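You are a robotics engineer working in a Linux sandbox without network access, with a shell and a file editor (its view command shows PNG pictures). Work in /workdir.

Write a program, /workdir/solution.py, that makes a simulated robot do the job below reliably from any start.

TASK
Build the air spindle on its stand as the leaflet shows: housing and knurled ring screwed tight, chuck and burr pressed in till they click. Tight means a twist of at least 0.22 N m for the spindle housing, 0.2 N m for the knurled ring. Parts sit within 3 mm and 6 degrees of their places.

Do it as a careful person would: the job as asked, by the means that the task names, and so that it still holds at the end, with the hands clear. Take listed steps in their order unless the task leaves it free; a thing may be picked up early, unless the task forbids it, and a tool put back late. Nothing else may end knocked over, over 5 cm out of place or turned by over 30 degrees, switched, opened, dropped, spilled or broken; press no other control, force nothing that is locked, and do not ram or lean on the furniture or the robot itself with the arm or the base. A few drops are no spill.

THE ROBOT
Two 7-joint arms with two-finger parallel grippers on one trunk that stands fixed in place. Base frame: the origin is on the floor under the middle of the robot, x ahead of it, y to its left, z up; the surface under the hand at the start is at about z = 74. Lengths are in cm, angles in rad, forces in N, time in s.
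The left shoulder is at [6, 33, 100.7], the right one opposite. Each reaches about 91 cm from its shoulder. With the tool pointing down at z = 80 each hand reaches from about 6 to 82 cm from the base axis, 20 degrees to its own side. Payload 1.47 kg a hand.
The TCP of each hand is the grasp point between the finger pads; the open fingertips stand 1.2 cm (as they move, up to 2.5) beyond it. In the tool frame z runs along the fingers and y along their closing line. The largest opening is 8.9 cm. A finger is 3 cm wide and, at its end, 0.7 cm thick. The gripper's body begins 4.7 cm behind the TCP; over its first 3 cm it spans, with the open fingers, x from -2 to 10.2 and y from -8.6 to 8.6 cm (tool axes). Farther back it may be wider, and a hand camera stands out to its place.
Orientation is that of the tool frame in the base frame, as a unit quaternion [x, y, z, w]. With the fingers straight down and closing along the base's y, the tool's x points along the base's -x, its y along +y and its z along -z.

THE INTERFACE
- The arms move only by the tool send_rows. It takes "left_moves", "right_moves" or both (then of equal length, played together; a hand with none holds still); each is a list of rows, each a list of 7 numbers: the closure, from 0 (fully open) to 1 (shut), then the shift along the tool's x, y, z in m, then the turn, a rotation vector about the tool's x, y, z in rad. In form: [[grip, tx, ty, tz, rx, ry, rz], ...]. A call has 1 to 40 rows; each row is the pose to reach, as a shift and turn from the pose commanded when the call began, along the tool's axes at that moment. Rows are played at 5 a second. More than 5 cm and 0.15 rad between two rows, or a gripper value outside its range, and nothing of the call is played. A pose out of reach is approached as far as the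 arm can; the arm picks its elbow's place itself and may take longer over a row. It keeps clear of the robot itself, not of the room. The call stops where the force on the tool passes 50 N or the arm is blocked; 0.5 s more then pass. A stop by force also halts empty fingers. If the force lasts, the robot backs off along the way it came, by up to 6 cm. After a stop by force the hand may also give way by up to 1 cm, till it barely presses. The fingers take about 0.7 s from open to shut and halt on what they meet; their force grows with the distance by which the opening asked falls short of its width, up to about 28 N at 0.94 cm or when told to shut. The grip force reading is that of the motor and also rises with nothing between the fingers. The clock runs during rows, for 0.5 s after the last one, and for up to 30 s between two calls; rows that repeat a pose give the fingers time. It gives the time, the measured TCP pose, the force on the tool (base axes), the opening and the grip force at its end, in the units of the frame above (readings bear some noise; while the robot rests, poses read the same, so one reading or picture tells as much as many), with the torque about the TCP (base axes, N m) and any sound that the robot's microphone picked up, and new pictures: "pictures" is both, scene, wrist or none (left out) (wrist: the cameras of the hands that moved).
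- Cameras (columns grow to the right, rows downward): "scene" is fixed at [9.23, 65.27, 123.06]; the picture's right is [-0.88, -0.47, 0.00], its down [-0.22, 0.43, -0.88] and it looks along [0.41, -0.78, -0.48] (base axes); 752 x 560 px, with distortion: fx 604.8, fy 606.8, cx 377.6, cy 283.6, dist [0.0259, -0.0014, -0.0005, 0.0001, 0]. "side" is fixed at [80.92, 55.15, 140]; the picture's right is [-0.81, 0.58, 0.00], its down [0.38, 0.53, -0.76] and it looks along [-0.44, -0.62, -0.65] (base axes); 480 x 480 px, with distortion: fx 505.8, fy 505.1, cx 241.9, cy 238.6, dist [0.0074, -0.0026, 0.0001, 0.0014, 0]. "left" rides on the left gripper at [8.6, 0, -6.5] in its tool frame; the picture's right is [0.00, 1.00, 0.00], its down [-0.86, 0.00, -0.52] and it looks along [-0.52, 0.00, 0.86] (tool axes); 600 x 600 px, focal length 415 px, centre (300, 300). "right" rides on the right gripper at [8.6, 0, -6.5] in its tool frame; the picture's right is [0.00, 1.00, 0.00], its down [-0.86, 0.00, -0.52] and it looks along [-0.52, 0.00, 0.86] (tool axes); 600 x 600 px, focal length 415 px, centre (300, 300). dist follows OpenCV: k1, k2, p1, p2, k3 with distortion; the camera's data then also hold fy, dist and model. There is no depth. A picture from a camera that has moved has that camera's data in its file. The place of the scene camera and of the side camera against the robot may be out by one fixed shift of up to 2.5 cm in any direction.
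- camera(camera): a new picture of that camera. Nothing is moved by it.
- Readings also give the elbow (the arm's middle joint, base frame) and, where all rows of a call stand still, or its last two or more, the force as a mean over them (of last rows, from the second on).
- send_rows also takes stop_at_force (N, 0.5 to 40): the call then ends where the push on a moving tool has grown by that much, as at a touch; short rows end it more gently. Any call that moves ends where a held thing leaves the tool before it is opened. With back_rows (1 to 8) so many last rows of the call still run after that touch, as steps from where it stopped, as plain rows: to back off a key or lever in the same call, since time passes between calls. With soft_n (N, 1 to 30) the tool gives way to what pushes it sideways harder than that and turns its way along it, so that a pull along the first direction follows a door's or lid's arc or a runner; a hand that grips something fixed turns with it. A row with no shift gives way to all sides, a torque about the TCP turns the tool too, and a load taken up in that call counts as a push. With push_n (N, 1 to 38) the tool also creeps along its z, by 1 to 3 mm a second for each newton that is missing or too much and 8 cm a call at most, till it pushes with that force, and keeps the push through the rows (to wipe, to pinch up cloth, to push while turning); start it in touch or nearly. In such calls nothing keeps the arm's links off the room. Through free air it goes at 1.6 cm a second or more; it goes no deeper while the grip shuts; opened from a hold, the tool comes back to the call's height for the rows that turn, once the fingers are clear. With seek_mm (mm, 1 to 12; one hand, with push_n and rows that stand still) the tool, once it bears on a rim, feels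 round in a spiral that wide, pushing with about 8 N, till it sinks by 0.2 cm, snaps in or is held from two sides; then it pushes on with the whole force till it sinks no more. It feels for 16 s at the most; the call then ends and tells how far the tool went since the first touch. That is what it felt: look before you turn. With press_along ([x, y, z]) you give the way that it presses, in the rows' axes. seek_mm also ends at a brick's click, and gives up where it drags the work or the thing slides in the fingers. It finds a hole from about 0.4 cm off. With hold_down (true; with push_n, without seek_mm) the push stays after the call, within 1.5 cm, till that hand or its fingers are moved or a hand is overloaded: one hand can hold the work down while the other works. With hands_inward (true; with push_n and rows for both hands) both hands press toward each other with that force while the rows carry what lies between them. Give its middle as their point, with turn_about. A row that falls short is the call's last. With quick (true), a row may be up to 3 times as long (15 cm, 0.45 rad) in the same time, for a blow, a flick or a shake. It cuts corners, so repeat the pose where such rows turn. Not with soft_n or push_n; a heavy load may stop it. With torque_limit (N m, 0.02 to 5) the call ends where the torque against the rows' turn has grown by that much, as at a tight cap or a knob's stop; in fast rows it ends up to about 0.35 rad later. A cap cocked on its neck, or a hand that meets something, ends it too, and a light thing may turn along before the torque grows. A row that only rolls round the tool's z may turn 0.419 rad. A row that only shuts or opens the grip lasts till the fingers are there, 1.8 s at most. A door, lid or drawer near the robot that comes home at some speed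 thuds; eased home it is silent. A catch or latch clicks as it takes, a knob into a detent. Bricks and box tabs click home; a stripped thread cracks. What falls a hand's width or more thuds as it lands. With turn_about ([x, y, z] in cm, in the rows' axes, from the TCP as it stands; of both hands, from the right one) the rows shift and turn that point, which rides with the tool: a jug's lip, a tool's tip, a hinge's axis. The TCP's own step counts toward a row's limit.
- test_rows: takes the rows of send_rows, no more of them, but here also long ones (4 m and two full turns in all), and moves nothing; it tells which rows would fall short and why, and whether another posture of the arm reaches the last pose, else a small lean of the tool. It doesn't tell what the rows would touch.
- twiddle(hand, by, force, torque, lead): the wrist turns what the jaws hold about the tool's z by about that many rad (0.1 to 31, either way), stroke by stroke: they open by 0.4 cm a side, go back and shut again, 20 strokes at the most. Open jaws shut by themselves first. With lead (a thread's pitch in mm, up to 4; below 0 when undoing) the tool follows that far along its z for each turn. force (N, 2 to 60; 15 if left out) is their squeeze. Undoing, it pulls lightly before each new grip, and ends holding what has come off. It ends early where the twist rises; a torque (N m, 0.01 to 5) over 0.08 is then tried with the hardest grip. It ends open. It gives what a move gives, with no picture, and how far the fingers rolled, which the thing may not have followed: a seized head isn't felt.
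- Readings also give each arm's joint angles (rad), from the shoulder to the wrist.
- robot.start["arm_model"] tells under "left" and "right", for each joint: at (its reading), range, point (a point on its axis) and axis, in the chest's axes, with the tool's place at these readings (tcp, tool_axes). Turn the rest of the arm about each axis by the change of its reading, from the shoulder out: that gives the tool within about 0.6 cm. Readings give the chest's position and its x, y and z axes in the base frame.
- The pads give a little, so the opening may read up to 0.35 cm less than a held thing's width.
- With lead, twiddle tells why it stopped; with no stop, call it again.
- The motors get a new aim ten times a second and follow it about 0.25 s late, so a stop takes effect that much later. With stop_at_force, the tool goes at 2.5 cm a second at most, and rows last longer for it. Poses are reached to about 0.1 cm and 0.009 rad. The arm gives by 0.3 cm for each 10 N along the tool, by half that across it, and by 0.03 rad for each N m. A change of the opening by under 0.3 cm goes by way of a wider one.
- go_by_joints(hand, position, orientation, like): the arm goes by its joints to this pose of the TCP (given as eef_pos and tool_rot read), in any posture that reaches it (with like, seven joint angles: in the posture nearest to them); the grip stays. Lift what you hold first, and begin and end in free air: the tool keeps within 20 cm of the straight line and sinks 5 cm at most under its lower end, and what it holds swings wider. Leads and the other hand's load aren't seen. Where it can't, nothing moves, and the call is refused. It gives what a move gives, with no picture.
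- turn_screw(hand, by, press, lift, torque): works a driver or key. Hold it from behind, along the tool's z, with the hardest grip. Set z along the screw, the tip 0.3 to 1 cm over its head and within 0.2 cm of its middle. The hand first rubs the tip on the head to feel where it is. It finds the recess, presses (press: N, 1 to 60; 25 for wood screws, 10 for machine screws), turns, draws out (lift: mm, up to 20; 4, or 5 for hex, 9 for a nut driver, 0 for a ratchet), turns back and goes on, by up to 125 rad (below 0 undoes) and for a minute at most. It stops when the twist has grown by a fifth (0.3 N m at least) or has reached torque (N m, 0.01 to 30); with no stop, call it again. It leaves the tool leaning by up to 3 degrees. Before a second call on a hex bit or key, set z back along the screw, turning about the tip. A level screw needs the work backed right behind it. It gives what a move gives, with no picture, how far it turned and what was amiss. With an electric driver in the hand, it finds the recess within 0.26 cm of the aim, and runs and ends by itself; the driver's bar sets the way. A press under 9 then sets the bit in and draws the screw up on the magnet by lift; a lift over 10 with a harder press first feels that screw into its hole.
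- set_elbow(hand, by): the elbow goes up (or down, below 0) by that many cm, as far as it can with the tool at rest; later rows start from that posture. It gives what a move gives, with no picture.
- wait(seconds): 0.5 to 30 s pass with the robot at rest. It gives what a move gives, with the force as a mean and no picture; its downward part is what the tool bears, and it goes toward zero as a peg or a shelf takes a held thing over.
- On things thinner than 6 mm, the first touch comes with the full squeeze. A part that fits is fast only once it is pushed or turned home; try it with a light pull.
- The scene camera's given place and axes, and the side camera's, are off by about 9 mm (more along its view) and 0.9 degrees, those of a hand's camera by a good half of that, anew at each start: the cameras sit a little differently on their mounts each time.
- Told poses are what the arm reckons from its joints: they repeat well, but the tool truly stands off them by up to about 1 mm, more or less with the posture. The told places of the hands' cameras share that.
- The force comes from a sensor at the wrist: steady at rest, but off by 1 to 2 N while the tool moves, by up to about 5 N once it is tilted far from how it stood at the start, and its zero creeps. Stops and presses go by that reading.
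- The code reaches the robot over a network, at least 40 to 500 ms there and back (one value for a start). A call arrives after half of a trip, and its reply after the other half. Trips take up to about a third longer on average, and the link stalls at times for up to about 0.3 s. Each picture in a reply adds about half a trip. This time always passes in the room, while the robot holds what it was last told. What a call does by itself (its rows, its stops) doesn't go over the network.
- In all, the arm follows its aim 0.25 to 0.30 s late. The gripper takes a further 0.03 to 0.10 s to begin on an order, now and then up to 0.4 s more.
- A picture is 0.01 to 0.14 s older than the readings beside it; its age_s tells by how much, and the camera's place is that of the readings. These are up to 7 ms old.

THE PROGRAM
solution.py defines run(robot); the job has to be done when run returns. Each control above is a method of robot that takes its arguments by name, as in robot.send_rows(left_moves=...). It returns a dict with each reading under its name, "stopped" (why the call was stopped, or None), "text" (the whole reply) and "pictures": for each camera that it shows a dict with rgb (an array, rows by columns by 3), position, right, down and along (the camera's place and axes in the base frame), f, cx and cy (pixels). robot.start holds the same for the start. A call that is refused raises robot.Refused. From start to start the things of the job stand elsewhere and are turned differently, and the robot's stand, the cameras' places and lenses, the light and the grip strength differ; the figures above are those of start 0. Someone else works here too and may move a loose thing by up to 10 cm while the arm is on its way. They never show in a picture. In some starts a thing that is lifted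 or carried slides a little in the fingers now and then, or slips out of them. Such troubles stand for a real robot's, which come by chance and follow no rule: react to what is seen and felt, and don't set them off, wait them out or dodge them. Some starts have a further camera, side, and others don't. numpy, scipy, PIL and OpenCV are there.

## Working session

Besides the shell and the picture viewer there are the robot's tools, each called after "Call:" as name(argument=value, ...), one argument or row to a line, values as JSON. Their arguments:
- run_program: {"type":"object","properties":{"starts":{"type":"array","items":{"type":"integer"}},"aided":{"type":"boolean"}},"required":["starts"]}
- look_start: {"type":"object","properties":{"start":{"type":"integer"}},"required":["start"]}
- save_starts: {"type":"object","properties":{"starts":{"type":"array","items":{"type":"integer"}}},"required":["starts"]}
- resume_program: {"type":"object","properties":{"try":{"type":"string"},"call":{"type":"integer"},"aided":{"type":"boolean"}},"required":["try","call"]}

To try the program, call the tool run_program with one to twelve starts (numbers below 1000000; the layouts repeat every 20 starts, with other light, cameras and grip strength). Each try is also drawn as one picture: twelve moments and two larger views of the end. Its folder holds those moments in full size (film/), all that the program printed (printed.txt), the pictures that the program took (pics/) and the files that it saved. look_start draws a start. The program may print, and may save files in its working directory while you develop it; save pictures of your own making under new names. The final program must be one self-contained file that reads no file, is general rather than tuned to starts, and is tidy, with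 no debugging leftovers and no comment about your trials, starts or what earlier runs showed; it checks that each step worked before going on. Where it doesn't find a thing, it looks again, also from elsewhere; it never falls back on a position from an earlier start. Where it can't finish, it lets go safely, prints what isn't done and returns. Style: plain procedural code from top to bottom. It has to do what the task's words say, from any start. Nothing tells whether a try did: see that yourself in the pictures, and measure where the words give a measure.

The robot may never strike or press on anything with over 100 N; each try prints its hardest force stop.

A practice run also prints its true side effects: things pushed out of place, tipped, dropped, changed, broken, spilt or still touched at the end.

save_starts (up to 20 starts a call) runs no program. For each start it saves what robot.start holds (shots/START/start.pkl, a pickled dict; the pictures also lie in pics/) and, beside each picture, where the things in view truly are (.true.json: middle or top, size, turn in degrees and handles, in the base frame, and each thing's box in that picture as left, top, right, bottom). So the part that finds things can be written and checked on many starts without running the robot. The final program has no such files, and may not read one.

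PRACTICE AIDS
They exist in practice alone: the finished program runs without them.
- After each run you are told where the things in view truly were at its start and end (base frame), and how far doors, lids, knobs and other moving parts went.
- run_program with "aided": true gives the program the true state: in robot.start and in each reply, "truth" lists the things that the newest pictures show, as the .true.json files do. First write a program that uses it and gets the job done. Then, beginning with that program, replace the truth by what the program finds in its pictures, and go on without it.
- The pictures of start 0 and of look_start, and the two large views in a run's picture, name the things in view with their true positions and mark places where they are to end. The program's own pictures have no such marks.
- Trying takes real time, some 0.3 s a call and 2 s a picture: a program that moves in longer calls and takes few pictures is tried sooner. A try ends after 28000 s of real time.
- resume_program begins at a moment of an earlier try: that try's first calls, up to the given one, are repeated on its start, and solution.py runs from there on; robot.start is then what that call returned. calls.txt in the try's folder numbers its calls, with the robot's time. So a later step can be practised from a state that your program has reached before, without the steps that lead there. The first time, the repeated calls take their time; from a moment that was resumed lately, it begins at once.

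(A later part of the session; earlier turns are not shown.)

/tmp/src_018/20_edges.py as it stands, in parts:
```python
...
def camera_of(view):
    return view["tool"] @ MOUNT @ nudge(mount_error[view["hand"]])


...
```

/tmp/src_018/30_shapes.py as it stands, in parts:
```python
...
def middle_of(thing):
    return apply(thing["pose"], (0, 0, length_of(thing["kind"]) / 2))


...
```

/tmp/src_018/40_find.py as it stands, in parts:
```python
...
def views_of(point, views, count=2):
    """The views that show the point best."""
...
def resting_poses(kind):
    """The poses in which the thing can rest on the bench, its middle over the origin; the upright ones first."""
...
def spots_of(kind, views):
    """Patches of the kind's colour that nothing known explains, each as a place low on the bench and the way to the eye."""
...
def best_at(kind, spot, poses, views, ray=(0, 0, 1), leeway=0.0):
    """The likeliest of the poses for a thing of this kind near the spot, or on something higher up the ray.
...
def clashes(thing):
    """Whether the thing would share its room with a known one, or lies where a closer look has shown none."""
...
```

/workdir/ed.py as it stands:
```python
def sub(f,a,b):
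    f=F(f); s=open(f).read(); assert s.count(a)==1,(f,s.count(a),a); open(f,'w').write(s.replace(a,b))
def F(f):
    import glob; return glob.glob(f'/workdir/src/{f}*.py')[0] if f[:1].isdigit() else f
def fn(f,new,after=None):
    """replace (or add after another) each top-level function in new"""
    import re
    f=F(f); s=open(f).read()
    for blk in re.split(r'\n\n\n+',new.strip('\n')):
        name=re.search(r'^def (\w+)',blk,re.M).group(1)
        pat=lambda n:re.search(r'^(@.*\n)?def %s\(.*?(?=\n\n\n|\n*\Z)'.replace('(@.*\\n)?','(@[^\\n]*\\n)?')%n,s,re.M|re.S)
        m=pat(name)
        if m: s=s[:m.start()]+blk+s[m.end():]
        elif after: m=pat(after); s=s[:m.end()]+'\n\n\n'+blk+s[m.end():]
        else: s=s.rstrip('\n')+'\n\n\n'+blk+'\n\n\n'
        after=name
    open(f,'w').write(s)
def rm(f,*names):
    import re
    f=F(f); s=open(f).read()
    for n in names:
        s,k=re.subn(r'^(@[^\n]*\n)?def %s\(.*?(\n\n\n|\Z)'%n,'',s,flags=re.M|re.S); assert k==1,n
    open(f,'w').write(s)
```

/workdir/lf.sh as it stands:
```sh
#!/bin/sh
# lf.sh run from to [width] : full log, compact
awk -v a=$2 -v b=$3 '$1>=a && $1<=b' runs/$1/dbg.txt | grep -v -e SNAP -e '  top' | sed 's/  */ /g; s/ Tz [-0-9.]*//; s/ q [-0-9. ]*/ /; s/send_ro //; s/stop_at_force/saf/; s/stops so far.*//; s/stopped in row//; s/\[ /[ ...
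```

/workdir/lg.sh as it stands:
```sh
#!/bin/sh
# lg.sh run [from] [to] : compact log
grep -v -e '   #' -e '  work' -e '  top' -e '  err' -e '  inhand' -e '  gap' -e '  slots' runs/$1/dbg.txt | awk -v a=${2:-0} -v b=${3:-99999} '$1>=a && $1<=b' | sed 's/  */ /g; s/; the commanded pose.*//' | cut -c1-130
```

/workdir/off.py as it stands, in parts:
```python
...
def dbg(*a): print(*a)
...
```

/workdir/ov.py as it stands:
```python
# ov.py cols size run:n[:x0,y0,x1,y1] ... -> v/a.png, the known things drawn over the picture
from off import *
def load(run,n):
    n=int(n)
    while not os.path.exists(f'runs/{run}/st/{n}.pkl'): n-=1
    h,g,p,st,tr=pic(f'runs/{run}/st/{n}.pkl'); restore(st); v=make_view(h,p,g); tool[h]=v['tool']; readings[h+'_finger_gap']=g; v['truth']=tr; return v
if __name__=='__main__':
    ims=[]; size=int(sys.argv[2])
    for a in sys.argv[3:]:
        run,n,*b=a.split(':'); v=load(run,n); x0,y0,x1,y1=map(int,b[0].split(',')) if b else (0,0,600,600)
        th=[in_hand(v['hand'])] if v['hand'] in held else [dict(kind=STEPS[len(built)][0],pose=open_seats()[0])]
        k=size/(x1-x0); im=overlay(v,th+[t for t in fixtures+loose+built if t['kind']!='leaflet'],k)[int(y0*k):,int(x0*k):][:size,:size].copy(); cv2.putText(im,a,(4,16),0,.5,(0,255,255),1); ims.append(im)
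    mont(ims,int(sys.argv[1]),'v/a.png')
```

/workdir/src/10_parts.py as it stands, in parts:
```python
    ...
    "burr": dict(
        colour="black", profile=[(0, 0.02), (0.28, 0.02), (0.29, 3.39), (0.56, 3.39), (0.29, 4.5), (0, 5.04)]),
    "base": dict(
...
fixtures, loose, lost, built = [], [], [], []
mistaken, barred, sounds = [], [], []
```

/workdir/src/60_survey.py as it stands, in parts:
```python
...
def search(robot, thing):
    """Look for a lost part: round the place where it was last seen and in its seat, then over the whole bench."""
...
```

View /workdir/v/a.png

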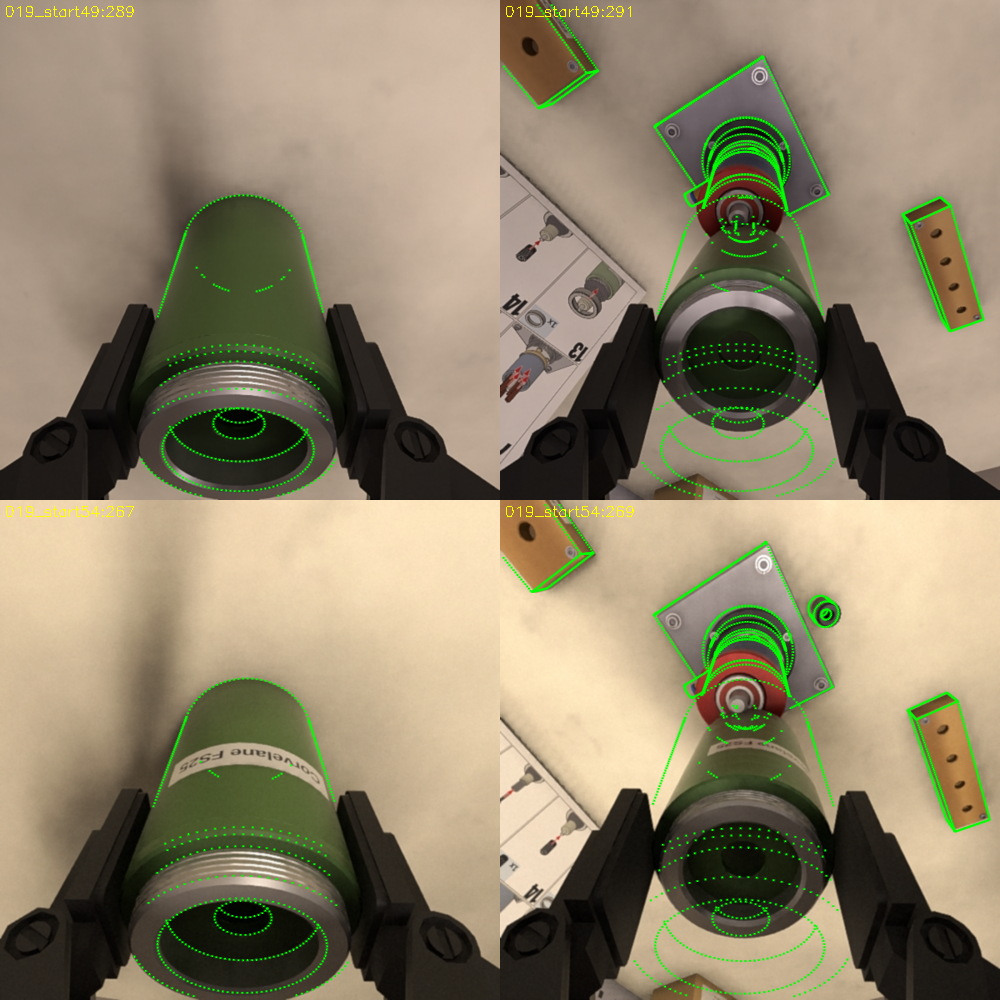

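```bash
cd /workdir; grep -H "SLID?" runs/01[4-9]*/dbg.txt | grep -v -e 017_ -e 018_ | sed 's/runs\///; s/\/dbg.txt//; s/  */ /g; s/\[ /[/g; s/SLID? //' | cut -c1-110; ./lf.sh 019_start45 760 800 140 | head -40
```

```text
016_start20: 409.3 vane [0. 0. 0.] -0.0 deg 0.94>0.94
016_start20: 853.0 nose [0.06 -0. 0.41] 0.7 deg 0.61>0.84
016_start22: 932.8 burr [0.09 -0. -0.02] 4.2 deg 0.41>0.64
016_start22: 971.4 burr [0.27 0. -0. ] 0.0 deg 0.29>0.29
016_start22:1086.8 burr [-0.32 -0. 0.34] -7.0 deg 0.50>0.90
016_start24: 925.1 burr [0.18 0. 0.02] -4.6 deg 0.47>0.69
016_start24: 981.7 burr [-3.81 -0. 2.34] 0.3 deg 0.19>0.52
016_start26: 409.2 vane [-0.08 -0. 0. ] 0.0 deg 0.94>0.94
016_start26:1028.7 burr [0.16 0. -0.08] 4.7 deg 0.66>0.79
016_start26:1067.7 burr [3.69 0. -0.28] -44.6 deg 0.10>0.38
016_start27: 165.3 bronze plate [2.79 -0.01 2.41] 4.2 deg 0.07>0.31
016_start27: 370.4 liner [0.63 -0. 1.68] -45.0 deg 0.32>0.74
016_start27: 595.1 vane [0.37 0. -0. ] 0.0 deg 0.87>0.87
016_start27:1055.4 burr [3.55 0.02 -1.09] -14.9 deg 0.13>0.57
016_start27:1110.0 burr [0.31 -0. -0.17] -0.6 deg 0.50>0.78
016_start27:1130.3 burr [0.33 -0.01 -0.17] 8.4 deg 0.59>0.78
016_start30: 456.9 vane [0. 0. 0.] -0.0 deg 0.93>0.93
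016_start36: 430.1 rotor [0.11 0. -0.09] -0.3 deg 0.52>0.64
016_start36: 699.4 vane [0. 0. 0.] -0.0 deg 0.99>0.99
016_start36:1286.3 housing [-0.17 -0.02 0.53] 1.2 deg 0.25>0.53
016_start36:1675.1 burr [2.57 0.01 0.9 ] -44.6 deg 0.18>0.42
016_start36:1885.0 burr [0.71 -0. -0.47] 0.2 deg 0.59>0.81
016_start39: 779.1 vane [0.56 0. 0. ] 0.0 deg 0.13>0.13
016_start75: 253.3 piston [-0.84 -0. 0.29] -20.0 deg 0.52>0.95
019_start45: 709.7 housing [-2.48 -0.01 2.41] [-0. -11.6] 0.11>0.53
019_start45:1106.9 burr [-0.06 0.08 0.03] [-5.2 -0.6] 0.66>0.79
019_start46: 899.8 nose [-0.01 0.03 0.95] [0. -17.] 0.10>0.42
019_start47: 585.9 bearing [0. 0. 0.] [0. 0.] 0.87>0.87
019_start49: 526.5 housing [-1.27 0. 2.22] [-0. -19.9] 0.07>0.55
019_start51: 434.8 vane [0.91 0. 0.49] [0. -0.1] 0.00>0.27
019_start51: 459.1 vane [-0.09 -0.01 -0.66] [0. 0.2] 0.46>0.85
019_start52: 605.8 nose [-0.15 0.03 0.29] [-0. -4.7] 0.40>0.57
019_start52: 817.1 chuck [0.27 0. -0.49] [-0. -23.8] 0.48>0.67
019_start54: 506.6 housing [-1.45 0. 2.53] [-0. -10.5] 0.07>0.42
019_start54: 516.0 housing [1.89 0.01 -1.25] [-0. 44.3] 0.11>0.56
019_start95:1210.3 nose [-0.05 0. 0.07] [-0. 1.6] 0.66>0.77
 789.7 #367 twiddle l 0 {'by': 30, 'force': 25, 'torque': 0.3, 'lead': 1.5} [45.47, -5.98, 85.89] F [-0.3, 0.3, -0.3] gap 7.35 fingers rolle
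```

```bash
cd /workdir; ./lf.sh 019_start45 695 735 140 | head -40; rm -f v/a.png; n=$(grep -B3 "SLID? housing" runs/019_start45/dbg.txt | grep pic | head -1 | sed 's/.*#\([0-9]*\).*/\1/'); m=$(grep -B3 "SLID? nose" runs/019_start46/dbg.txt | grep pic | head -1 | sed 's/.*#\([0-9]*\).*/\1/');  k=$(grep -B3 "SLID? vane" runs/019_start51/dbg.txt | grep pic | head -1 | sed 's/.*#\([0-9]*\).*/\1/'); python3 ov.py 3 400 019_start45:$n 019_start46:$m 019_start51:$k:150,150,450,450; ./lf.sh 019_start46 890 915 140;  ./lf.sh 019_start51 428 475 140
```

```text
 698.0 #354 pic
 698.0 PICK housing left seen [60.74 25.07 73.99] [0.02 -0.08 -0. ] up 1.00 score 0.52 share 0.60
 698.0 #355 l 6 {'saf': 5} [60.77, 25.1, 81.62] F [-0.1, -0.2, 0.0] gap 7.35 
 700.9 #356 l 1 [60.78, 25.1, 81.66] F [0.1, 0.2, 0.3] gap 5.84 
 702.1 #357 pic
 702.1 gap 5.84 grip [0. 0. 7.68] -> [-0.07 -0.01 7.68] 0.43
 702.1 #358 l 31 [45.39, -5.94, 97.04] F [-0.6, 1.9, 3.8] gap 5.81 
 709.7 #359 pic
 709.7 inhand [0.08 0. -0. ] 0.11, moved 0.53
 709.7 SLID? housing [-2.48 -0.01 2.41] [-0. -11.6] 0.11>0.53
 709.7 work [0.02 -0.19] 0.55
 709.7 TROUBLE the housing has slid down in the fingers
 709.7 #360 wait r 0 {'seconds': 0.5} [32.07, -52.03, 97.97] F [0.0, 0.2, 0.5] gap 5.71 
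 711.8 #361 l 7 [44.14, -6.68, 99.05] F [0.1, 0.1, -1.9] gap 5.81 
 714.0 #362 pic
 714.0 inhand [0. -0.02 0. ] 0.53, moved 0.53
 714.0 work [0.02 0.2 ] 0.53
 714.0 err [0.12 0.09]
 714.0 #363 l 36 {'saf': 6} [44.28, -6.65, 89.11] F [0.3, -1.6, 2.6] gap 5.81 
 722.5 TOUCH housing -0.08 [0.05 -0.06]
 722.5 #364 l 1 [44.28, -6.64, 89.12] F [-0.3, 0.3, -0.1] gap 6.68 
 724.4 #365 l 11 [45.43, -5.79, 86.13] F [-0.3, 0.2, -0.4] gap 6.68 
 727.3 #366 twiddle l 0 {'by': 30, 'force': 25, 'torque': 0.3, 'lead': 1.5} [45.5, -6.03, 85.93] F [0.0, 0.2, -0.4] gap 7.35 fingers rolled:
 892.1 #321 r 10 [33.44, -37.35, 98.18] F [-0.9, 0.3, 0.1] gap 3.76 
 895.0 #322 r 10 [34.84, -22.65, 98.38] F [-0.7, 0.6, 0.0] gap 3.76 
 897.9 #323 r 5 [35.35, -18.31, 98.51] F [-0.8, 0.6, 0.1] gap 3.76 
 899.8 #324 pic
 899.8 inhand [-0.09 0. -0. ] 0.10, moved 0.42
 899.8 SLID? nose [-0.01 0.03 0.95] [0. -17.] 0.10>0.42
 899.8 #325 r 6 [35.43, -9.77, 85.43] F [-0.7, 0.7, 0.2] gap 3.76 
 902.8 #326 pic
 902.8 PASS nose [0.08 -0.01 0.04] [0.63 -1.18 0. ] 0.83
 902.8 #327 r 14 {'saf': 4} [35.37, -5.15, 82.95] F [-0.5, 0.3, 0.4] gap 3.76 
 906.9 #328 r 1 [35.36, -5.17, 82.94] F [-0.2, 0.4, 0.2] gap 2.4 
 908.4 #329 pic
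 908.4 gap 2.4 grip [-0. -0.05 5.33] -> [-0.03 -0.01 5.33] 0.63
 908.4 #330 l 1 [35.4, -0.03, 82.06] F [0.3, 0.0, 0.0] gap 4.24 
 910.1 #331 l 9 [35.55, 14.12, 96.21] F [-0.1, -0.2, -0.5] gap 4.24 
 913.5 #332 l 10 [31.98, 51.95, 97.94] F [0.0, -0.4, -0.1] gap 4.24 
 428.0 #247 l 5 [43.6, -0.02, 84.93] F [-0.1, -0.5, 0.2] gap 0.26 
 429.6 #248 r 10 [38.84, -31.81, 100.09] F [0.4, -0.7, 0.0] gap 1.65 
 432.4 #249 r 9 [43.56, -17.91, 101.66] F [0.5, -0.7, 0.6] gap 1.65 
 434.8 #250 pic
 434.8 inhand [0. 0. 0.] 0.00, moved 0.27
 434.8 SLID? vane [0.91 0. 0.49] [0. -0.1] 0.00>0.27
 434.8 #251 r 6 [43.7, -5.79, 88.75] F [1.0, -0.9, 0.3] gap 1.65 
 436.8 #252 pic
 436.8 PASS vane [-0.32 -0.06 0. ] [0.11 0. 0. ] 0.56
 436.8 #253 r 9 {'saf': 4} [43.7, -3.38, 86.76] F [0.7, -1.1, 0.7] gap 1.68  9 (right hand): the force on the tool changed by as much as was
 439.9 #254 r 1 [43.71, -3.45, 86.83] F [0.5, -2.9, 2.6] gap 0.26 
 441.1 #255 pic
 441.1 gap 0.26 grip [1.06 0.05 5.26] -> [1.01 0. 5.26] 0.48
 441.1 #256 l 1 [43.63, 0.17, 84.81] F [-0.2, 0.8, -1.4] gap 1.09 
 442.2 #257 l 8 [43.52, 14.3, 98.9] F [-0.2, -1.0, -0.1] gap 1.09 
 444.4 #258 l 10 [32.01, 52.08, 98.09] F [-0.1, -0.4, 0.3] gap 1.09 
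 447.0 #259 l 1 [32.05, 51.96, 97.96] F [-0.4, -0.2, 0.6] gap 1.09 
 447.8 #260 go_by_j l 0 {'position': [32.05, 51.96, 97.96], 'orientation': [0.438, 0.899, -0.001, -0.002], 'like': [-0.63, -0.5, 0.0, 2.5, 0
 449.1 #261 r 10 [48.08, -4.36, 86.72] F [0.2, -0.8, 0.6] gap 0.33 
 452.4 #262 r 10 [52.54, -5.48, 91.57] F [0.5, -1.0, 0.4] gap 0.26 
 455.1 #263 r 10 [56.9, -6.4, 94.55] F [0.5, -0.7, 0.4] gap 0.26 
 457.7 #264 r 4 [57.86, -6.63, 94.17] F [0.4, -1.1, 0.3] gap 0.33 
 459.1 #265 pic
 459.1 inhand [-0.24 -0.01 -0. ] 0.46, moved 0.85
 459.1 SLID? vane [-0.09 -0.01 -0.66] [0. 0.2] 0.46>0.85
 459.1 work [-0.06 0.03] 0.71
 459.1 slots [0. 0. -0.] 75.4 0.71
 459.1 err [-0.18 0.15]
 459.1 #266 r 24 {'saf': 4} [57.72, -6.52, 87.81] F [0.5, -1.7, 1.3] gap 0.33  24 (right hand): TOUCH
 465.3 TOUCH vane -0.05 [0.06 -0.07]
 465.3 #267 r 1 [57.71, -6.53, 87.89] F [0.9, -1.8, 1.9] gap 1.09 
 466.3 #268 r 8 [62.58, -3.59, 92.62] F [0.9, -1.4, 0.2] gap 1.09 
 468.5 #269 pic
 468.5 work [-0.01 0.02] 0.62
 468.5 SEEN vane ['-0.00/0.81', '0.45/0.43']
 468.5 PLAN red plate right top cost 0.7 [51.63 -21.84 74.54] roll 316 stretch 39.4 gap 6.4
 468.5 #270 r 8 [51.61, -21.91, 86.6] F [0.6, -0.6, 0.5] gap 6.4 
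 471.1 #271 pic
 471.1 #272 r 4 [51.63, -21.87, 79.56] F [0.5, -1.0, 0.5] gap 6.4 
 472.6 #273 pic
 472.6 PICK red plate right seen [51.59 -21.74 74. ] [-0.04 0.1 0. ] up 1.00 score 0.76 share 0.76
 472.6 #274 r 4 {'saf': 5} [51.57, -21.79, 76.69] F [0.8, -0.9, 0.6] gap 6.4 
 474.7 #275 r 1 [51.56, -21.79, 76.7] F [0.3, -1.1, 0.8] gap 4.85 
```

View /workdir/v/a.png

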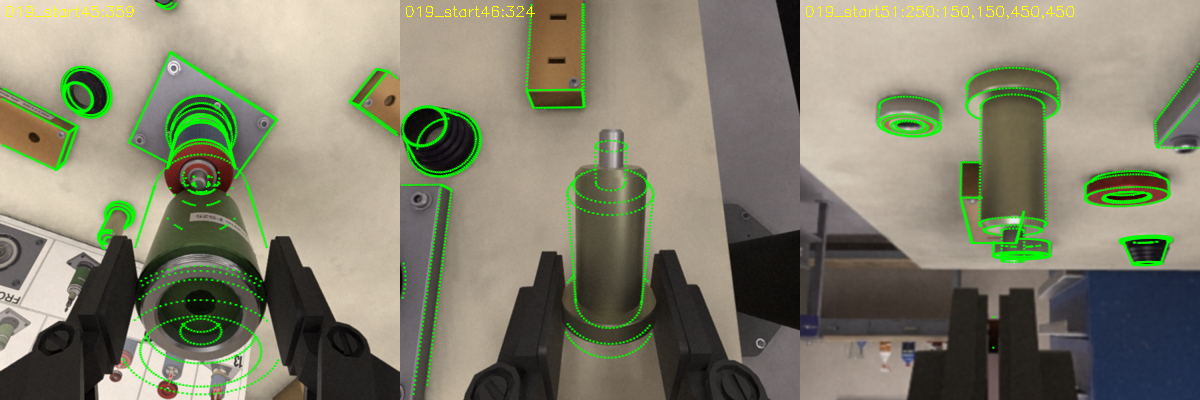

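```bash
cd /workdir; for d in runs/01[2-69]_*; do grep -A4 "TROUBLE.*held thing left" $d/dbg.txt | grep DROPPED | awk '{print $3,$4}' | sed 's/\[.*//'; done | sort | uniq -c | sort -rn; grep -B6 -A3 "TROUBLE row 1 steps" runs/019_start45/dbg.txt | sed 's/  */ /g; s/ Tz [-0-9.]*//' | cut -c1-170; grep -n "50 N" runs/019_start52/dbg.txt | grep TROUBLE | cut -c1-60; grep -H -e "fell short" runs/019*/dbg.txt | grep TROUBLE | cut -c1-80; grep -H -i -e leant -e "hardest press" runs/019*/dbg.txt | head -3 | cut -c1-200; grep -c set_elb runs/019*/dbg.txt
```

```text
      6 piston 
      5 vane 
      5 burr 
      4 nose 
      2 rotor 
      2 housing 
      2 bronze plate
      1 liner 
      1 chuck 
      1 bearing 
 600.0 #305 send_ro r 15 [31.88, -52.01, 97.91] F [-0.2, 0.2, 0.8] gap 1.08 q -0.7 -0.5 0.1 2.5 0.0 1.2 2.1 
 604.1 #306 send_ro l 19 [39.0, -21.46, 86.92] F [-0.2, 0.3, -0.1] gap 1.68 q 0.7 0.7 0.5 1.4 -0.3 1.1 -1.8 
 608.6 #307 pic
 608.6 #308 send_ro l 3 [39.08, -21.45, 81.92] F [-0.1, 0.3, -0.2] gap 1.68 q 0.7 0.8 0.5 1.4 -0.4 1.0 -1.8 
 610.3 #309 pic
 610.3 PICK vane left seen [ 37.91 -21.54 74. ] [-0.06 0.06 0. ] up 1.00 score 0.82 share 0.82
 610.3 TROUBLE row 1 steps farther than a row can; nothing moved
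 610.3 #310 wait r 0 {'seconds': 0.5} [31.9, -51.94, 98.0] F [-0.3, 0.2, 1.0] gap 1.08 q -0.7 -0.5 0.1 2.5 0.0 1.2 2.1 
 611.9 # SNAP 310 cpu 45
 611.9 PLAN vane right top cost 3.0 [ 37.91 -21.54 75.88] roll 176 stretch 25.4 gap 1.7
758: 976.6 TROUBLE stopped in row 16 (right hand): the force
763:1010.9 TROUBLE stopped in row 12 (right hand): the force
runs/019_start53/dbg.txt: 613.0 TROUBLE the arm fell short of its goal
runs/019_start54/dbg.txt: 512.8 TROUBLE the arm fell short of its goal
runs/019_start95/dbg.txt:1394.5 TROUBLE the arm fell short of its goal
runs/019_start45/dbg.txt:1
runs/019_start46/dbg.txt:0
runs/019_start47/dbg.txt:0
runs/019_start49/dbg.txt:0
runs/019_start51/dbg.txt:0
runs/019_start52/dbg.txt:0
runs/019_start53/dbg.txt:0
runs/019_start54/dbg.txt:3
runs/019_start58/dbg.txt:0
runs/019_start61/dbg.txt:0
runs/019_start63/dbg.txt:0
runs/019_start95/dbg.txt:0grep: runs/014_start11/dbg.txt: No such file or directory
grep: runs/015_start55/dbg.txt: No such file or directory
```

```bash
cd /workdir; ./lg.sh 019_start45 555 612; echo; ./lg.sh 019_start52 880 1700 | grep -v -e SEEN; echo; ./lf.sh 019_start52 960 978; echo; ./lf.sh 019_start53 595 616; echo; ./lf.sh 019_start95 1380 1400
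```

```text
 556.1 PICK vane right seen [ 33.61 -27.8 74.78] [ 0.19 -0.04 0. ] up 1.00 score 0.68 share 0.73
 571.9 TOUCH vane -0.01 [ 0.02 -0.02]
 575.4 SEEN vane ['-0.00/0.56', '0.48/0.40']
 575.4 PLAN vane right top cost 0.6 [ 33.41 -20.53 76.66] roll 155 stretch 21.9 gap 1.7
 580.6 PICK vane right seen [ 33.59 -20.6 74.78] [ 0.18 -0.07 0. ] up 1.00 score 0.59 share 0.60
 596.6 TOUCH vane -0.01 [-0.01 0.07]
 600.0 SEEN vane ['0.00/0.66', '0.53/0.24']
 600.0 PLAN vane left top cost 1.0 [ 37.98 -21.6 75.88] roll 66 stretch 56.2 gap 1.7
 610.3 PICK vane left seen [ 37.91 -21.54 74. ] [-0.06 0.06 0. ] up 1.00 score 0.82 share 0.82
 610.3 TROUBLE row 1 steps farther than a row can; nothing moved
 611.9 PLAN vane right top cost 3.0 [ 37.91 -21.54 75.88] roll 176 stretch 25.4 gap 1.7

 882.7 PLAN burr right top cost 0.7 [ 54.46 -25.66 77.27] roll 261 stretch 41.6 gap 2.5
 893.3 PICK burr right seen [ 54.52 -25.65 74.75] [ 0.06 0.01 -0. ] up 1.00 score 0.69 share 0.69
 896.6 NOTE test drop row 22
 903.3 TROUBLE test drop
 904.3 DROPPED burr [ 45.49 -5.8 103.34]
 942.5 FOUND burr [48.61 -4.83 77.7 ] up 1.00 score 0.43 views 5
 942.5 PLAN burr right pinch cost 32.5 [48.61 -4.83 77.7 ] roll 176 stretch 59.0 gap 2.4
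 976.6 TROUBLE stopped in row 16 (right hand): the force on the tool passed its limit at 50 N (the readings are from after the sto
 977.7 PLAN burr right pinch cost 32.3 [48.61 -4.83 77.7 ] roll 176 stretch 59.0 gap 2.4
1010.9 TROUBLE stopped in row 12 (right hand): the force on the tool passed its limit at 50 N (the readings are from after the sto
1012.0 PLAN burr right pinch cost 32.3 [48.61 -4.83 77.7 ] roll 176 stretch 59.0 gap 2.4
1046.2 PICK burr right seen [48.91 -5.57 75.18] [ 0.3 -0.74 0. ] up 1.00 score 0.04 share 0.16
1158.2 FOUND burr in seat True 0.4511635027556644
1158.2 PLAN burr right top cost 0.9 [45.53 -6.12 96.43] roll 326 stretch 46.3 gap 2.5
1167.5 GONE burr [45.53 -6.12 96.43]
1181.4 FOUND burr [ 54.53 -20.65 77.27] up 1.00 score 0.40 views 3
1181.4 PLAN burr right top cost 0.7 [ 54.53 -20.65 77.27] roll 271 stretch 42.7 gap 2.5
1185.0 PICK burr right seen [ 54.58 -20.61 74.75] [0.05 0.04 0. ] up 1.00 score 0.00 share 0.03
1191.0 FOUND burr [ 35.6 -13.73 74.49] up 0.08 score 0.42 views 2
1191.0 PLAN burr left pinch cost 8.2 [ 35.6 -13.73 74.49] roll 84 stretch 47.8 gap 2.0
1206.9 PICK burr left seen [ 37.68 -12.62 74.28] [-0.15 -0.04 -0. ] up 0.08 score 0.64 share 0.72
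1213.2 PUTDOWN burr [ 42.53 -21. 74.49] up 0.08
1222.2 PLAN burr right foot cost 2.8 [ 42.53 -21. 74.49] roll 188 stretch 35.0 gap 2.0
1233.5 PICK burr right seen [ 45.01 -19.72 74.28] [0.24 0.14 0. ] up 0.08 score 0.38 share 0.69
1251.9 PASS burr [-0.06 0.2 0.01] [-0.26 -0. -0. ] 0.89
1265.4 TROUBLE stopped in row 10 (left hand): the held thing left the tool
1266.4 DROPPED burr [53.13 -2.6 95.41]
1282.6 FOUND burr in seat True 0.5240350877192983
1282.6 PLAN burr right top cost 0.9 [45.49 -6.11 96.43] roll 251 stretch 46.3 gap 2.5
1285.2 PICK burr right seen [46.06 -5.7 93.91] [0.57 0.41 0. ] up 1.00 score 0.16 share 0.36
1397.1 FOUND burr [60.32 40.35 76.5 ] up 1.00 score 0.42 views 8
1397.1 PLAN burr left top cost 0.8 [60.32 40.35 76.5 ] roll 82 stretch 47.3 gap 2.5
1417.2 PICK burr left seen [60.68 37.87 74.27] [ 0.37 -2.48 0.29] up 0.08 score 0.60 share 0.69
1417.2 PLAN burr left foot cost 2.8 [60.73 40.39 74.48] roll 86 stretch 47.2 gap 2.0
1422.5 PICK burr left seen [60.68 37.85 74.27] [-0. -0.03 0. ] up 0.08 score 0.65 share 0.73
1434.5 TROUBLE stopped in row 7 (left hand): the held thing left the tool
1435.5 DROPPED burr [58.99 16.8 82.56]
1594.0 FOUND burr [53.52 10.94 76.5 ] up 1.00 score 0.35 views 12
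1594.0 PLAN burr left top cost 0.8 [53.52 10.94 76.5 ] roll 55 stretch 44.9 gap 2.5
1608.9 GONE burr [53.52 10.94 76.5 ]
1613.8 FOUND burr [54.78 11.29 74.48] up 0.08 score 0.43 views 2
1613.8 PLAN burr left foot cost 3.0 [54.78 11.29 74.48] roll 34 stretch 49.2 gap 2.0
1627.2 PICK burr left seen [57.18 11.8 74.28] [-0.06 -0.02 -0. ] up 0.08 score 0.86 share 0.86
1648.0 PASS burr [ 0.07 -0.12 0. ] [ 0.4 -0.26 -0. ] 0.81
1668.4 TOUCH burr -0.34 [-0.07 0.08]

 976.6 TROUBLE  16 (right hand): the force on the tool passed its limit at 50 N (the readings are from after the stop); the commanded pose is now the 
 976.6 #434 wait r 0 {'seconds': 0.5} [50.41, -3.86, 88.28] F [-1.1, -1.1, -0.1] gap 2.39 
 977.7 PLAN burr right pinch cost 32.3 [48.61 -4.83 77.7 ] roll 176 stretch 59.0 gap 2.4
 977.7 #435 r 12 [50.4, -3.84, 88.0] F [-1.1, -0.7, 0.2] gap 2.39 

 596.3 #291 l 1 [50.01, 27.83, 81.73] F [-0.2, 0.3, -0.3] gap 5.88 
 597.8 #292 pic
 597.8 gap 5.88 grip [-0.01 0.03 7.69] -> [0.01 -0.01 7.69] 0.43
 597.8 NOTE test drop row 23
 597.8 #293 l 28 [45.77, -0.82, 98.5] F [-2.7, 6.8, 25.4] gap 5.04 
 605.1 TROUBLE test drop
 605.1 #294 wait r 0 {'seconds': 0.5} [31.7, -51.93, 98.05] F [0.2, 0.0, 0.2] gap 5.71 
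 606.4 DROPPED housing [45.77 -0.82 98.5 ]
 606.4 #295 wait r 0 {'seconds': 2} [31.7, -51.93, 98.05] F [0.4, -0.2, 0.4] gap 5.71 
 609.2 #296 l 15 [31.87, 52.04, 95.52] F [-0.2, 0.3, -0.2] gap 4.75 
 613.0 TROUBLE the arm fell short of its goal
 613.0 #297 wait r 0 {'seconds': 0.5} [31.74, -51.94, 98.03] F [0.3, -0.2, 0.5] gap 5.71 
 614.3 #298 l 3 [32.05, 51.97, 98.03] F [0.1, 0.3, -0.5] gap 4.75 
 615.7 #299 go_by_j l 0 {'position': [32.05, 51.97, 98.03], 'orientation': [0.804, -0.595, 0.0, 0.002], 'like': [-0.63, -0.5, 0.0, 2.5, 0.0, 1.15, -1.

1388.1 #456 r 8 [65.49, -5.97, 96.99] F [-0.2, 0.0, -0.1] gap 7.33 
1390.5 #457 pic
1390.5 work [-0.01 0.06] 0.64
1390.5 SEEN ring ['0.00/0.58', '0.39/0.36']
1390.5 PLAN chuck right top cost 2.9 [66.38 4.33 75.51] roll 118 stretch 63.1 gap 3.2
1390.5 #458 r 2 [65.48, -5.99, 97.7] F [-0.6, -0.1, -0.1] gap 7.33 
1393.0 #459 r 8 [65.6, 1.29, 97.05] F [-0.2, 0.0, -0.4] gap 3.23 right hand out of reach, approached as far as the arm can: row 3 (row 3: the arm is s
1394.5 TROUBLE the arm fell short of its goal
1394.5 #460 wait r 0 {'seconds': 0.5} [65.6, 1.25, 97.06] F [-0.4, -0.1, 0.1] gap 3.23 
1395.7 PLAN chuck right top cost 3.3 [66.38 4.33 75.51] roll 298 stretch 63.1 gap 3.2
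1395.7 #461 r 24 [65.92, 4.65, 86.94] F [-0.1, 0.0, 0.2] gap 3.23 
```

```bash
cd /workdir; sed -n 752,768p runs/019_start52/dbg.txt | sed 's/  */ /g; s/ Tz [-0-9.]*//' | cut -c1-330; grep -h "out of reach" runs/019_start95/dbg.txt | sed 's/  */ /g' | cut -c1-500; n=$(sed -n 752,770p runs/019_start52/dbg.txt | grep pic | tail -1 | sed 's/.*#\([0-9]*\).*/\1/'); rm -f v/a.png; python3 ov.py 2 500 019_start52:$n 019_start52:431
```

```text
 939.5 #431 send_ro r 11 [56.51, -21.04, 104.79] F [0.8, 1.8, -0.5] gap 8.87 q -0.0 0.1 0.0 1.8 0.6 1.3 -1.7 
 942.5 #432 pic
 942.5 FOUND burr [48.61 -4.83 77.7 ] up 1.00 score 0.43 views 5
 942.5 # SNAP 432 cpu 82
 942.5 PLAN burr right pinch cost 32.5 [48.61 -4.83 77.7 ] roll 176 stretch 59.0 gap 2.4
 942.5 #433 send_ro r 16 [50.42, -3.87, 88.23] F [-0.6, -0.3, 0.1] gap 2.39 q 0.5 0.8 0.1 1.2 0.0 1.7 0.1 stops so far: 1, the hardest at 50 N | stopped in row 16 (right hand): the force on the tool passed its limit at 50 N (the readings are from after the stop); the commanded pose is now the measured one
 976.6 TROUBLE stopped in row 16 (right hand): the force on the tool passed its limit at 50 N (the readings are from after the stop); the commanded pose is now the measured one
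 976.6 #434 wait r 0 {'seconds': 0.5} [50.41, -3.86, 88.28] F [-1.1, -1.1, -0.1] gap 2.39 q 0.5 0.8 0.1 1.2 0.0 1.7 0.1 stops so far: 1, the hardest at 50 N
 977.7 # SNAP 434 cpu 126
 977.7 PLAN burr right pinch cost 32.3 [48.61 -4.83 77.7 ] roll 176 stretch 59.0 gap 2.4
 977.7 #435 send_ro r 12 [50.4, -3.84, 88.0] F [-1.1, -0.7, 0.2] gap 2.39 q 0.5 0.8 0.1 1.1 0.0 1.7 0.1 stops so far: 2, the hardest at 50 N | stopped in row 12 (right hand): the force on the tool passed its limit at 50 N (the readings are from after the stop); the commanded pose is now the measured one
1010.9 TROUBLE stopped in row 12 (right hand): the force on the tool passed its limit at 50 N (the readings are from after the stop); the commanded pose is now the measured one
1010.9 #436 wait r 0 {'seconds': 0.5} [50.39, -3.85, 88.08] F [-1.1, -0.8, 0.0] gap 2.39 q 0.5 0.8 0.1 1.2 0.0 1.7 0.1 stops so far: 2, the hardest at 50 N
1012.0 # SNAP 436 cpu 170
1012.0 PLAN burr right pinch cost 32.3 [48.61 -4.83 77.7 ] roll 176 stretch 59.0 gap 2.4
1012.0 #437 send_ro r 12 [50.46, -3.89, 87.49] F [-0.2, 0.1, -0.4] gap 2.36 q 0.5 0.8 0.1 1.2 0.0 1.7 0.1 stops so far: 2, the hardest at 50 N
1045.0 #438 pic
1393.0 #459 send_ro r 8 [65.6, 1.29, 97.05] F [-0.2, 0.0, -0.4] Tz 0.03 gap 3.23 q 0.5 1.1 -0.1 0.4 0.1 1.7 0.9 right hand out of reach, approached as far as the arm can: row 3 (row 3: the arm is stretched; short by 0.8 cm and 0.035 rad)
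```

View /workdir/v/a.png

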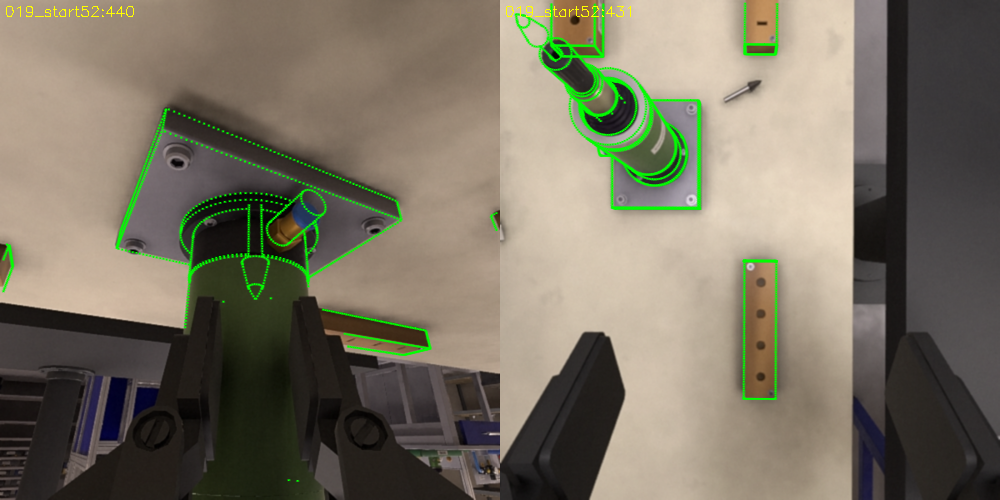

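```bash
cd /workdir; awk '$1>=904 && $1<=1600' runs/019_start52/dbg.txt | grep -e pic -e FOUND -e PICK -e DROPPED | awk '{printf "%s ", ($3=="pic")?$2:"\n"$1" "$2}'; echo; cat > t38.py <<'EOF'
from ov import *
def case(run,ns,kind,true):
    vs=[load(run,n) for n in ns]; loose[:]=[t for t in loose if t['kind']!=kind]; mistaken.clear()
    print('==',run,ns)
    for spot,ray in spots_of(kind,vs):
        near=views_of(spot,vs)
        if not near: continue
        out=[]
        for standing in (True,False):
            poses=[p for p in resting_poses(kind) if (p[2,2]>.99)==standing]
            t=best_at(kind,spot,poses,near,ray); out.append('%s sh %.2f sc %.2f %s'%(middle_of(t).round(1),t['share'],t['score'],'X' if clashes(t) else ''))
            if t['score']<.2 and norm(spot[:2]-true)>3: out.pop()
        if out: print('T' if norm(spot[:2]-true)<3 else ' ',spot.round(1),[round(norm(camera_of(v)[:3,3]-spot)) for v in near],*out)
if __name__=='__main__':
    case('019_start52',[422,424,426,430,432],'burr',(35.6,-13.7))
EOF
python3 t38.py; cat src/20_edges.py | sed -n 60,161p
```

```text
904.3 DROPPED #422 #424 #427 #429 #432 
942.5 FOUND #438 #440 
1046.2 PICK #443 #445 #448 #451 #454 #457 #460 #462 #465 #467 #470 #473 
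1158.2 FOUND #475 #477 #479 #481 
1181.4 FOUND #483 #485 
1185.0 PICK #488 #490 
1191.0 FOUND #493 #495 
1206.9 PICK #498 #501 #506 #508 
1233.5 PICK #511 #517 #519 #522 
1266.4 DROPPED #533 #535 
1282.6 FOUND #537 
1285.2 PICK #539 #541 #543 #547 #550 #553 #556 #559 
1397.1 FOUND #561 #563 
1417.2 PICK #566 #568 
1422.5 PICK #571 
1435.5 DROPPED #579 #581 #583 #585 #587 #589 #592 #595 #598 #600 #602 #604 
1594.0 FOUND 
== 019_start52 [422, 424, 426, 430, 432]
T [ 34.8 -14.5  74.8] [41, 45] [ 35.1 -14.1  76.5] sh 0.45 sc 0.18  [ 35.6 -13.7  74.5] sh 0.69 sc 0.27 
  [50.1 -6.4 74.8] [40, 40] [48.5 -4.9 76.5] sh 0.48 sc 0.39 X


def on_level(view, uv, z):
    """The points at height z that are seen at the pixels uv."""
    camera = camera_of(view)
    flat = (np.asarray(uv, float) - view["centre"]) / view["f"]
    rays = np.concatenate([flat, np.ones_like(flat[..., :1])], -1) @ camera[:3, :3].T
    return camera[:3, 3] + rays * (z - camera[2, 3]) / np.minimum(rays[..., 2:], -0.05)


def sample(image, uv, smooth=True):
    """The image's values at an array of pixels; zero outside it."""
    grid = np.asarray(uv, np.float32)
    flat = grid if grid.ndim == 3 else grid.reshape(1, -1, 2)
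    if flat.size == 0:
        return np.zeros(grid.shape[:-1] + image.shape[2:], image.dtype)
    values = cv2.remap(image, flat, None, cv2.INTER_LINEAR if smooth else cv2.INTER_NEAREST)
    return values.reshape(grid.shape[:-1] + image.shape[2:])


# ---------------------------------------------------------------- fitting outlines to pictures
# An outline is an array with a point and its tangent in each row.

def circle(radius, z, x=0.0, y=0.0, step=0.12):
    angle = np.linspace(0, 2 * np.pi, int(np.clip(2 * np.pi * radius / step, 20, 96)), endpoint=False)
    cos, sin = np.cos(angle), np.sin(angle)
    return np.stack([x + radius * cos, y + radius * sin, z + 0 * cos, -sin, cos, 0 * cos], 1)


def line(start, end, step=0.12):
    start, end = np.asarray(start, float), np.asarray(end, float)
    count = int(np.clip(norm(end - start) / step, 1, 60))
    share = (np.arange(count)[:, None] + 0.5) / count
    return np.hstack([start + share * (end - start), np.tile(unit(end - start), (count, 1))])


def edges_across(view, uv, normals, reach):
    """Offsets and strengths of the three strongest edges along each normal, within reach pixels."""
    steps = np.arange(-np.ceil(reach) - 2, np.ceil(reach) + 2.1, 1.0)
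    along = normals[:, ::-1] * (1, -1)
    colour = sum(sample(view["image"], (uv + k * along)[:, None] + steps[:, None] * normals[:, None])
                 for k in (-1.0, 0.0, 1.0)) / 3
    slope = norm(colour[:, 2:] - colour[:, :-2], axis=2)
    before, middle, after = slope[:, :-2], slope[:, 1:-1], slope[:, 2:]
    strength = np.where((middle >= before) & (middle > after), middle, 0.0)
    offset = steps[2:-2] + np.clip(0.5 * (after - before) / np.maximum(2 * middle - before - after, 1e-6), -0.5, 0.5)
    best = np.argsort(-strength, axis=1)[:, :3]
    return np.take_along_axis(offset, best, 1), np.take_along_axis(strength, best, 1)


def trace(sight, values):
    """The outline's points that the picture can show: in the object's frame, as pixels, and their normals."""
    view, outline, place, mask = sight
    pose = place(values)
    points = outline(inverse(pose)[:3, 3])
    uv = pixels(view, apply(pose, points[:, :3]))
    normals = unit(pixels(view, apply(pose, points[:, :3] + 0.01 * points[:, 3:])) - uv)[:, ::-1] * (1, -1)
    shown = sample(mask, uv, False) > 0
    return points[shown, :3], uv[shown], normals[shown]


def fit(sights, values, spread, reaches):
    """Adjust the values till the outlines lie on the pictures' edges.

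    A sight is (view, outline, place, mask): outline(eye) gives what is visible from a point of the object's
    frame, place(values) the object's pose in the camera's frame, and mask the pixels that may be used.
    Gives the values and, for each sight, the share of its outline that met an edge.
    """
    prior = np.array(values, float)
    values, spread = prior.copy(), np.asarray(spread, float)
    shares = np.zeros(len(sights))
    for reach in reaches:
        slopes, offsets, strengths, owners = [], [], [], []
        for number, sight in enumerate(sights):
            view, _, place, _ = sight
            points, uv, normals = trace(sight, values)
            if len(points) < 8:
                continue
            moved = [pixels(view, apply(place(values + step), points)) for step in 1e-4 * np.eye(len(values))]
            slopes.append(((np.array(moved) - uv) * normals).sum(2).T / 1e-4)
            offset, strength = edges_across(view, uv, normals, reach)
            offsets.append(offset)
            strengths.append(strength / view["edge_floor"])
            owners.append(np.full(len(points), number))
        if not slopes:
            return values, np.zeros(len(sights))
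        slopes, offsets, strengths, owners = map(np.concatenate, (slopes, offsets, strengths, owners))
        trust = np.where(strengths > 1, strengths / (strengths + 3), 0.0)
        change, rows = np.zeros(len(values)), np.arange(len(slopes))
        for width in np.geomspace(reach * 0.8, max(0.25 * reach, 0.6), 5):
            misses = offsets - (slopes @ change)[:, None]
            weights = trust / (1 + (misses / width) ** 2) ** 2
            choice = weights.argmax(1)
            weight = weights[rows, choice] / (2 * width) ** 2
            change = np.linalg.solve(slopes.T @ (weight[:, None] * slopes) + np.diag(spread ** -2),
                                     slopes.T @ (weight * offsets[rows, choice]) + (prior - values) / spread ** 2)
        values += change
        met = ((np.abs(offsets - (slopes @ change)[:, None]) < 1.0) & (strengths > 1)).any(1)
        shares = np.bincount(owners, met, len(sights)) / np.maximum(np.bincount(owners, None, len(sights)), 1)
    return values, shares
```

```bash
cd /workdir; cat > /tmp/e3.py <<'EOF'
import sys; sys.path.insert(0,'/workdir')
from ed import *
sub('10','''        colour="black", profile=[(0, 0.02), (0.28, 0.02), (0.29, 3.39), (0.56, 3.39), (0.29, 4.5), (0, 5.04)]),''','''        colour="black", filled=0.3,
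        profile=[(0, 0.02), (0.28, 0.02), (0.29, 3.39), (0.56, 3.39), (0.29, 4.5), (0, 5.04)]),''')
EOF
python3 /tmp/e3.py; cat > t39.py <<'EOF'
# all search episodes: scores of the true part (as later picked) in the views of the first search
from ov import *
import re
def episodes(run):
    L=open(f'runs/{run}/dbg.txt').read().split('\n'); out=[]
    for i,l in enumerate(L):
        m=re.match(r'\s*([\d.]+) DROPPED ([a-z ]+) \[',l)
        if not m: continue
        kind=m.group(2); ns=[]; first=None; true=None
        for l2 in L[i+1:]:
            if 'DROPPED' in l2: break
            if first is None and l2.endswith(' pic'): ns.append(int(re.search(r'#(\d+)',l2).group(1)))
            if first is None and ('FOUND '+kind in l2 or 'nowhere' in l2): first=l2
            if 'PLAN '+kind in l2: plan=l2
            if first and '  gap' in l2 and 'grip' in l2: true=np.array(re.search(r'\[(.*?)\]',plan).group(1).split(),float); break
        if first and true is not None: out.append((kind,ns,first,true))
    return out
if __name__=='__main__':
  for run in sorted(x[5:] for a in sys.argv[1:] for x in glob.glob('runs/'+a+'*')):
    for kind,ns,first,true in episodes(run):
        m=re.search(r'\[(.*?)\]',first); p=np.array(m.group(1).split(),float) if m else np.zeros(3)
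        bad=norm(p-true)>1
        if bad or len(ns)>4 or float(first.split('score')[-1].split()[0] if 'score' in first else 0)<.5: print(run,'BAD' if bad else '   ',' '.join(first.split())[:80],'| true',true,len(ns))
EOF
python3 t39.py 016 019
```

```text
016_start20 BAD 394.1 FOUND vane [ 33.38 -27.74 76.66] up 1.00 score 0.89 views 2 | true [ 33.41 -20.63  76.66] 2
016_start22     658.6 FOUND bellows [55.65 3.95 88.89] up 1.00 score 0.44 views 3 | true [55.65  3.95 88.89] 3
016_start26 BAD 254.2 FOUND bearing [41.44 8.25 74.41] up 1.00 score 0.87 views 2 | true [41.93 33.8  74.4 ] 2
016_start27 BAD 227.1 FOUND bronze plate in seat True 0.8028531438415158 | true [48.96 -6.02 80.47] 2
016_start27 BAD 476.8 FOUND vane [ 41.1 -21.04 75.88] up 1.00 score 0.63 views 2 | true [ 38.3  -31.34  76.66] 2
016_start27 BAD 525.4 FOUND vane [ 50.56 -23.3 75.89] up 1.00 score 0.85 views 2 | true [ 38.34 -27.73  76.66] 2
016_start28     793.6 FOUND housing [53.22 3.46 78.93] up 1.00 score 0.49 views 2 | true [53.22  3.46 78.93] 2
016_start30 BAD 95.7 FOUND piston [46.23 15.34 74.45] up -0.00 score 0.89 views 2 | true [47.6   9.14 76.14] 2
016_start30 BAD 389.2 FOUND vane [ 51.53 -13.04 74.49] up 0.00 score 0.78 views 2 | true [ 33.3  -17.82  76.66] 2
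016_start32 BAD 457.0 FOUND vane [ 40.88 -28.09 74.15] up 0.00 score 0.96 views 2 | true [ 33.44 -20.65  76.66] 2
016_start36     403.5 FOUND rotor [ 64.89 -19.54 76.25] up 0.22 score 0.51 views 10 | true [ 64.89 -19.54  76.25] 10
016_start36 BAD 669.5 FOUND vane [56.98 -7.99 75.89] up 1.00 score 0.32 views 12 | true [ 48.51 -15.55  76.66] 12
016_start36 BAD 1242.6 FOUND housing in seat False 0.42597092512325546 | true [60.53 -0.97 83.62] 12
016_start37 BAD 85.7 FOUND piston [36.41 3.08 74.45] up 0.00 score 0.82 views 2 | true [32.67 -0.95 74.94] 2
016_start37 BAD 625.4 FOUND vane [40.85 -2.73 77.08] up 1.00 score 0.24 views 12 | true [ 33.35 -26.35  76.66] 12
016_start37     1343.2 FOUND burr [ 40.97 -15.18 74.49] up 0.09 score 0.39 views 12 | true [ 40.97 -15.18  74.49] 12
016_start39 BAD 77.6 FOUND piston [41.63 -8.72 75.64] up -0.00 score 0.95 views 2 | true [55.86 -3.58 74.93] 2
016_start39 BAD 378.0 FOUND bearing [37.13 8.35 74.41] up 1.00 score 0.90 views 2 | true [58.21  6.35 74.41] 2
016_start39 BAD 540.2 FOUND vane [42.46 8.04 74.14] up 0.00 score 0.95 views 2 | true [ 33.53 -27.93  76.66] 2
016_start75 BAD 69.3 FOUND piston [60.16 20.89 74.45] up -0.00 score 0.85 views 2 | true [ 59.96 -16.28  74.94] 2
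019_start45 BAD 94.2 FOUND piston [34.42 -5.31 74.45] up 0.00 score 0.90 views 2 | true [35.63  3.86 74.94] 2
019_start45 BAD 549.9 FOUND vane [ 37.98 -21.6 75.88] up 1.00 score 0.50 views 2 | true [ 33.42 -27.75  76.66] 2
019_start46 BAD 724.7 TROUBLE the nose is nowhere to be seen | true [56.72  6.36 75.43] 12
019_start47     371.7 FOUND liner [38.55 17.83 77.98] up 1.00 score 0.42 views 2 | true [38.55 17.83 77.98] 2
019_start47 BAD 431.8 FOUND vane [ 41.85 -28.47 75.88] up 1.00 score 0.73 views 2 | true [ 38.54 -20.52  76.66] 2
019_start47 BAD 989.7 FOUND burr [ 59.59 -20.49 77.27] up 1.00 score 0.51 views 3 | true [ 52.2  -25.2   74.48] 3
019_start51 BAD 91.8 FOUND piston [66.66 -2.7 74.45] up -0.00 score 0.90 views 2 | true [68.06  4.04 74.95] 2
019_start51 BAD 330.9 FOUND vane [ 49.88 -24.43 74.49] up 0.00 score 0.82 views 2 | true [ 43.57 -27.8   76.66] 2
019_start51     533.4 FOUND housing [58.45 10.93 78.92] up 1.00 score 0.42 views 2 | true [58.45 10.93 78.92] 2
019_start52 BAD 942.5 FOUND burr [48.61 -4.83 77.7 ] up 1.00 score 0.43 views 5 | true [ 35.6  -13.73  74.49] 5
019_start52 BAD 1282.6 FOUND burr in seat True 0.5240350877192983 | true [60.73 40.39 74.48] 2
019_start52 BAD 1594.0 FOUND burr [53.52 10.94 76.5 ] up 1.00 score 0.35 views 12 | true [54.78 11.29 74.48] 12
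019_start53     817.5 FOUND nose [ 43.32 -17.66 75.43] up -0.12 score 0.46 views 2 | true [ 43.32 -17.66  75.43] 2
019_start54 BAD 488.0 FOUND bearing in seat True 0.9103765399965296 | true [37.94 27.25 74.41] 2
019_start58 BAD 828.4 FOUND ring in seat False 0.802690084481992 | true [50.48 -6.   88.38] 2
019_start63 BAD 374.9 FOUND bearing in seat True 0.5816482582837723 | true [48.64 -2.2  75.98] 2
019_start95 BAD 849.4 FOUND vane in seat True 0.30562307567655167 | true [ 62.65 -15.37  75.69] 12
```

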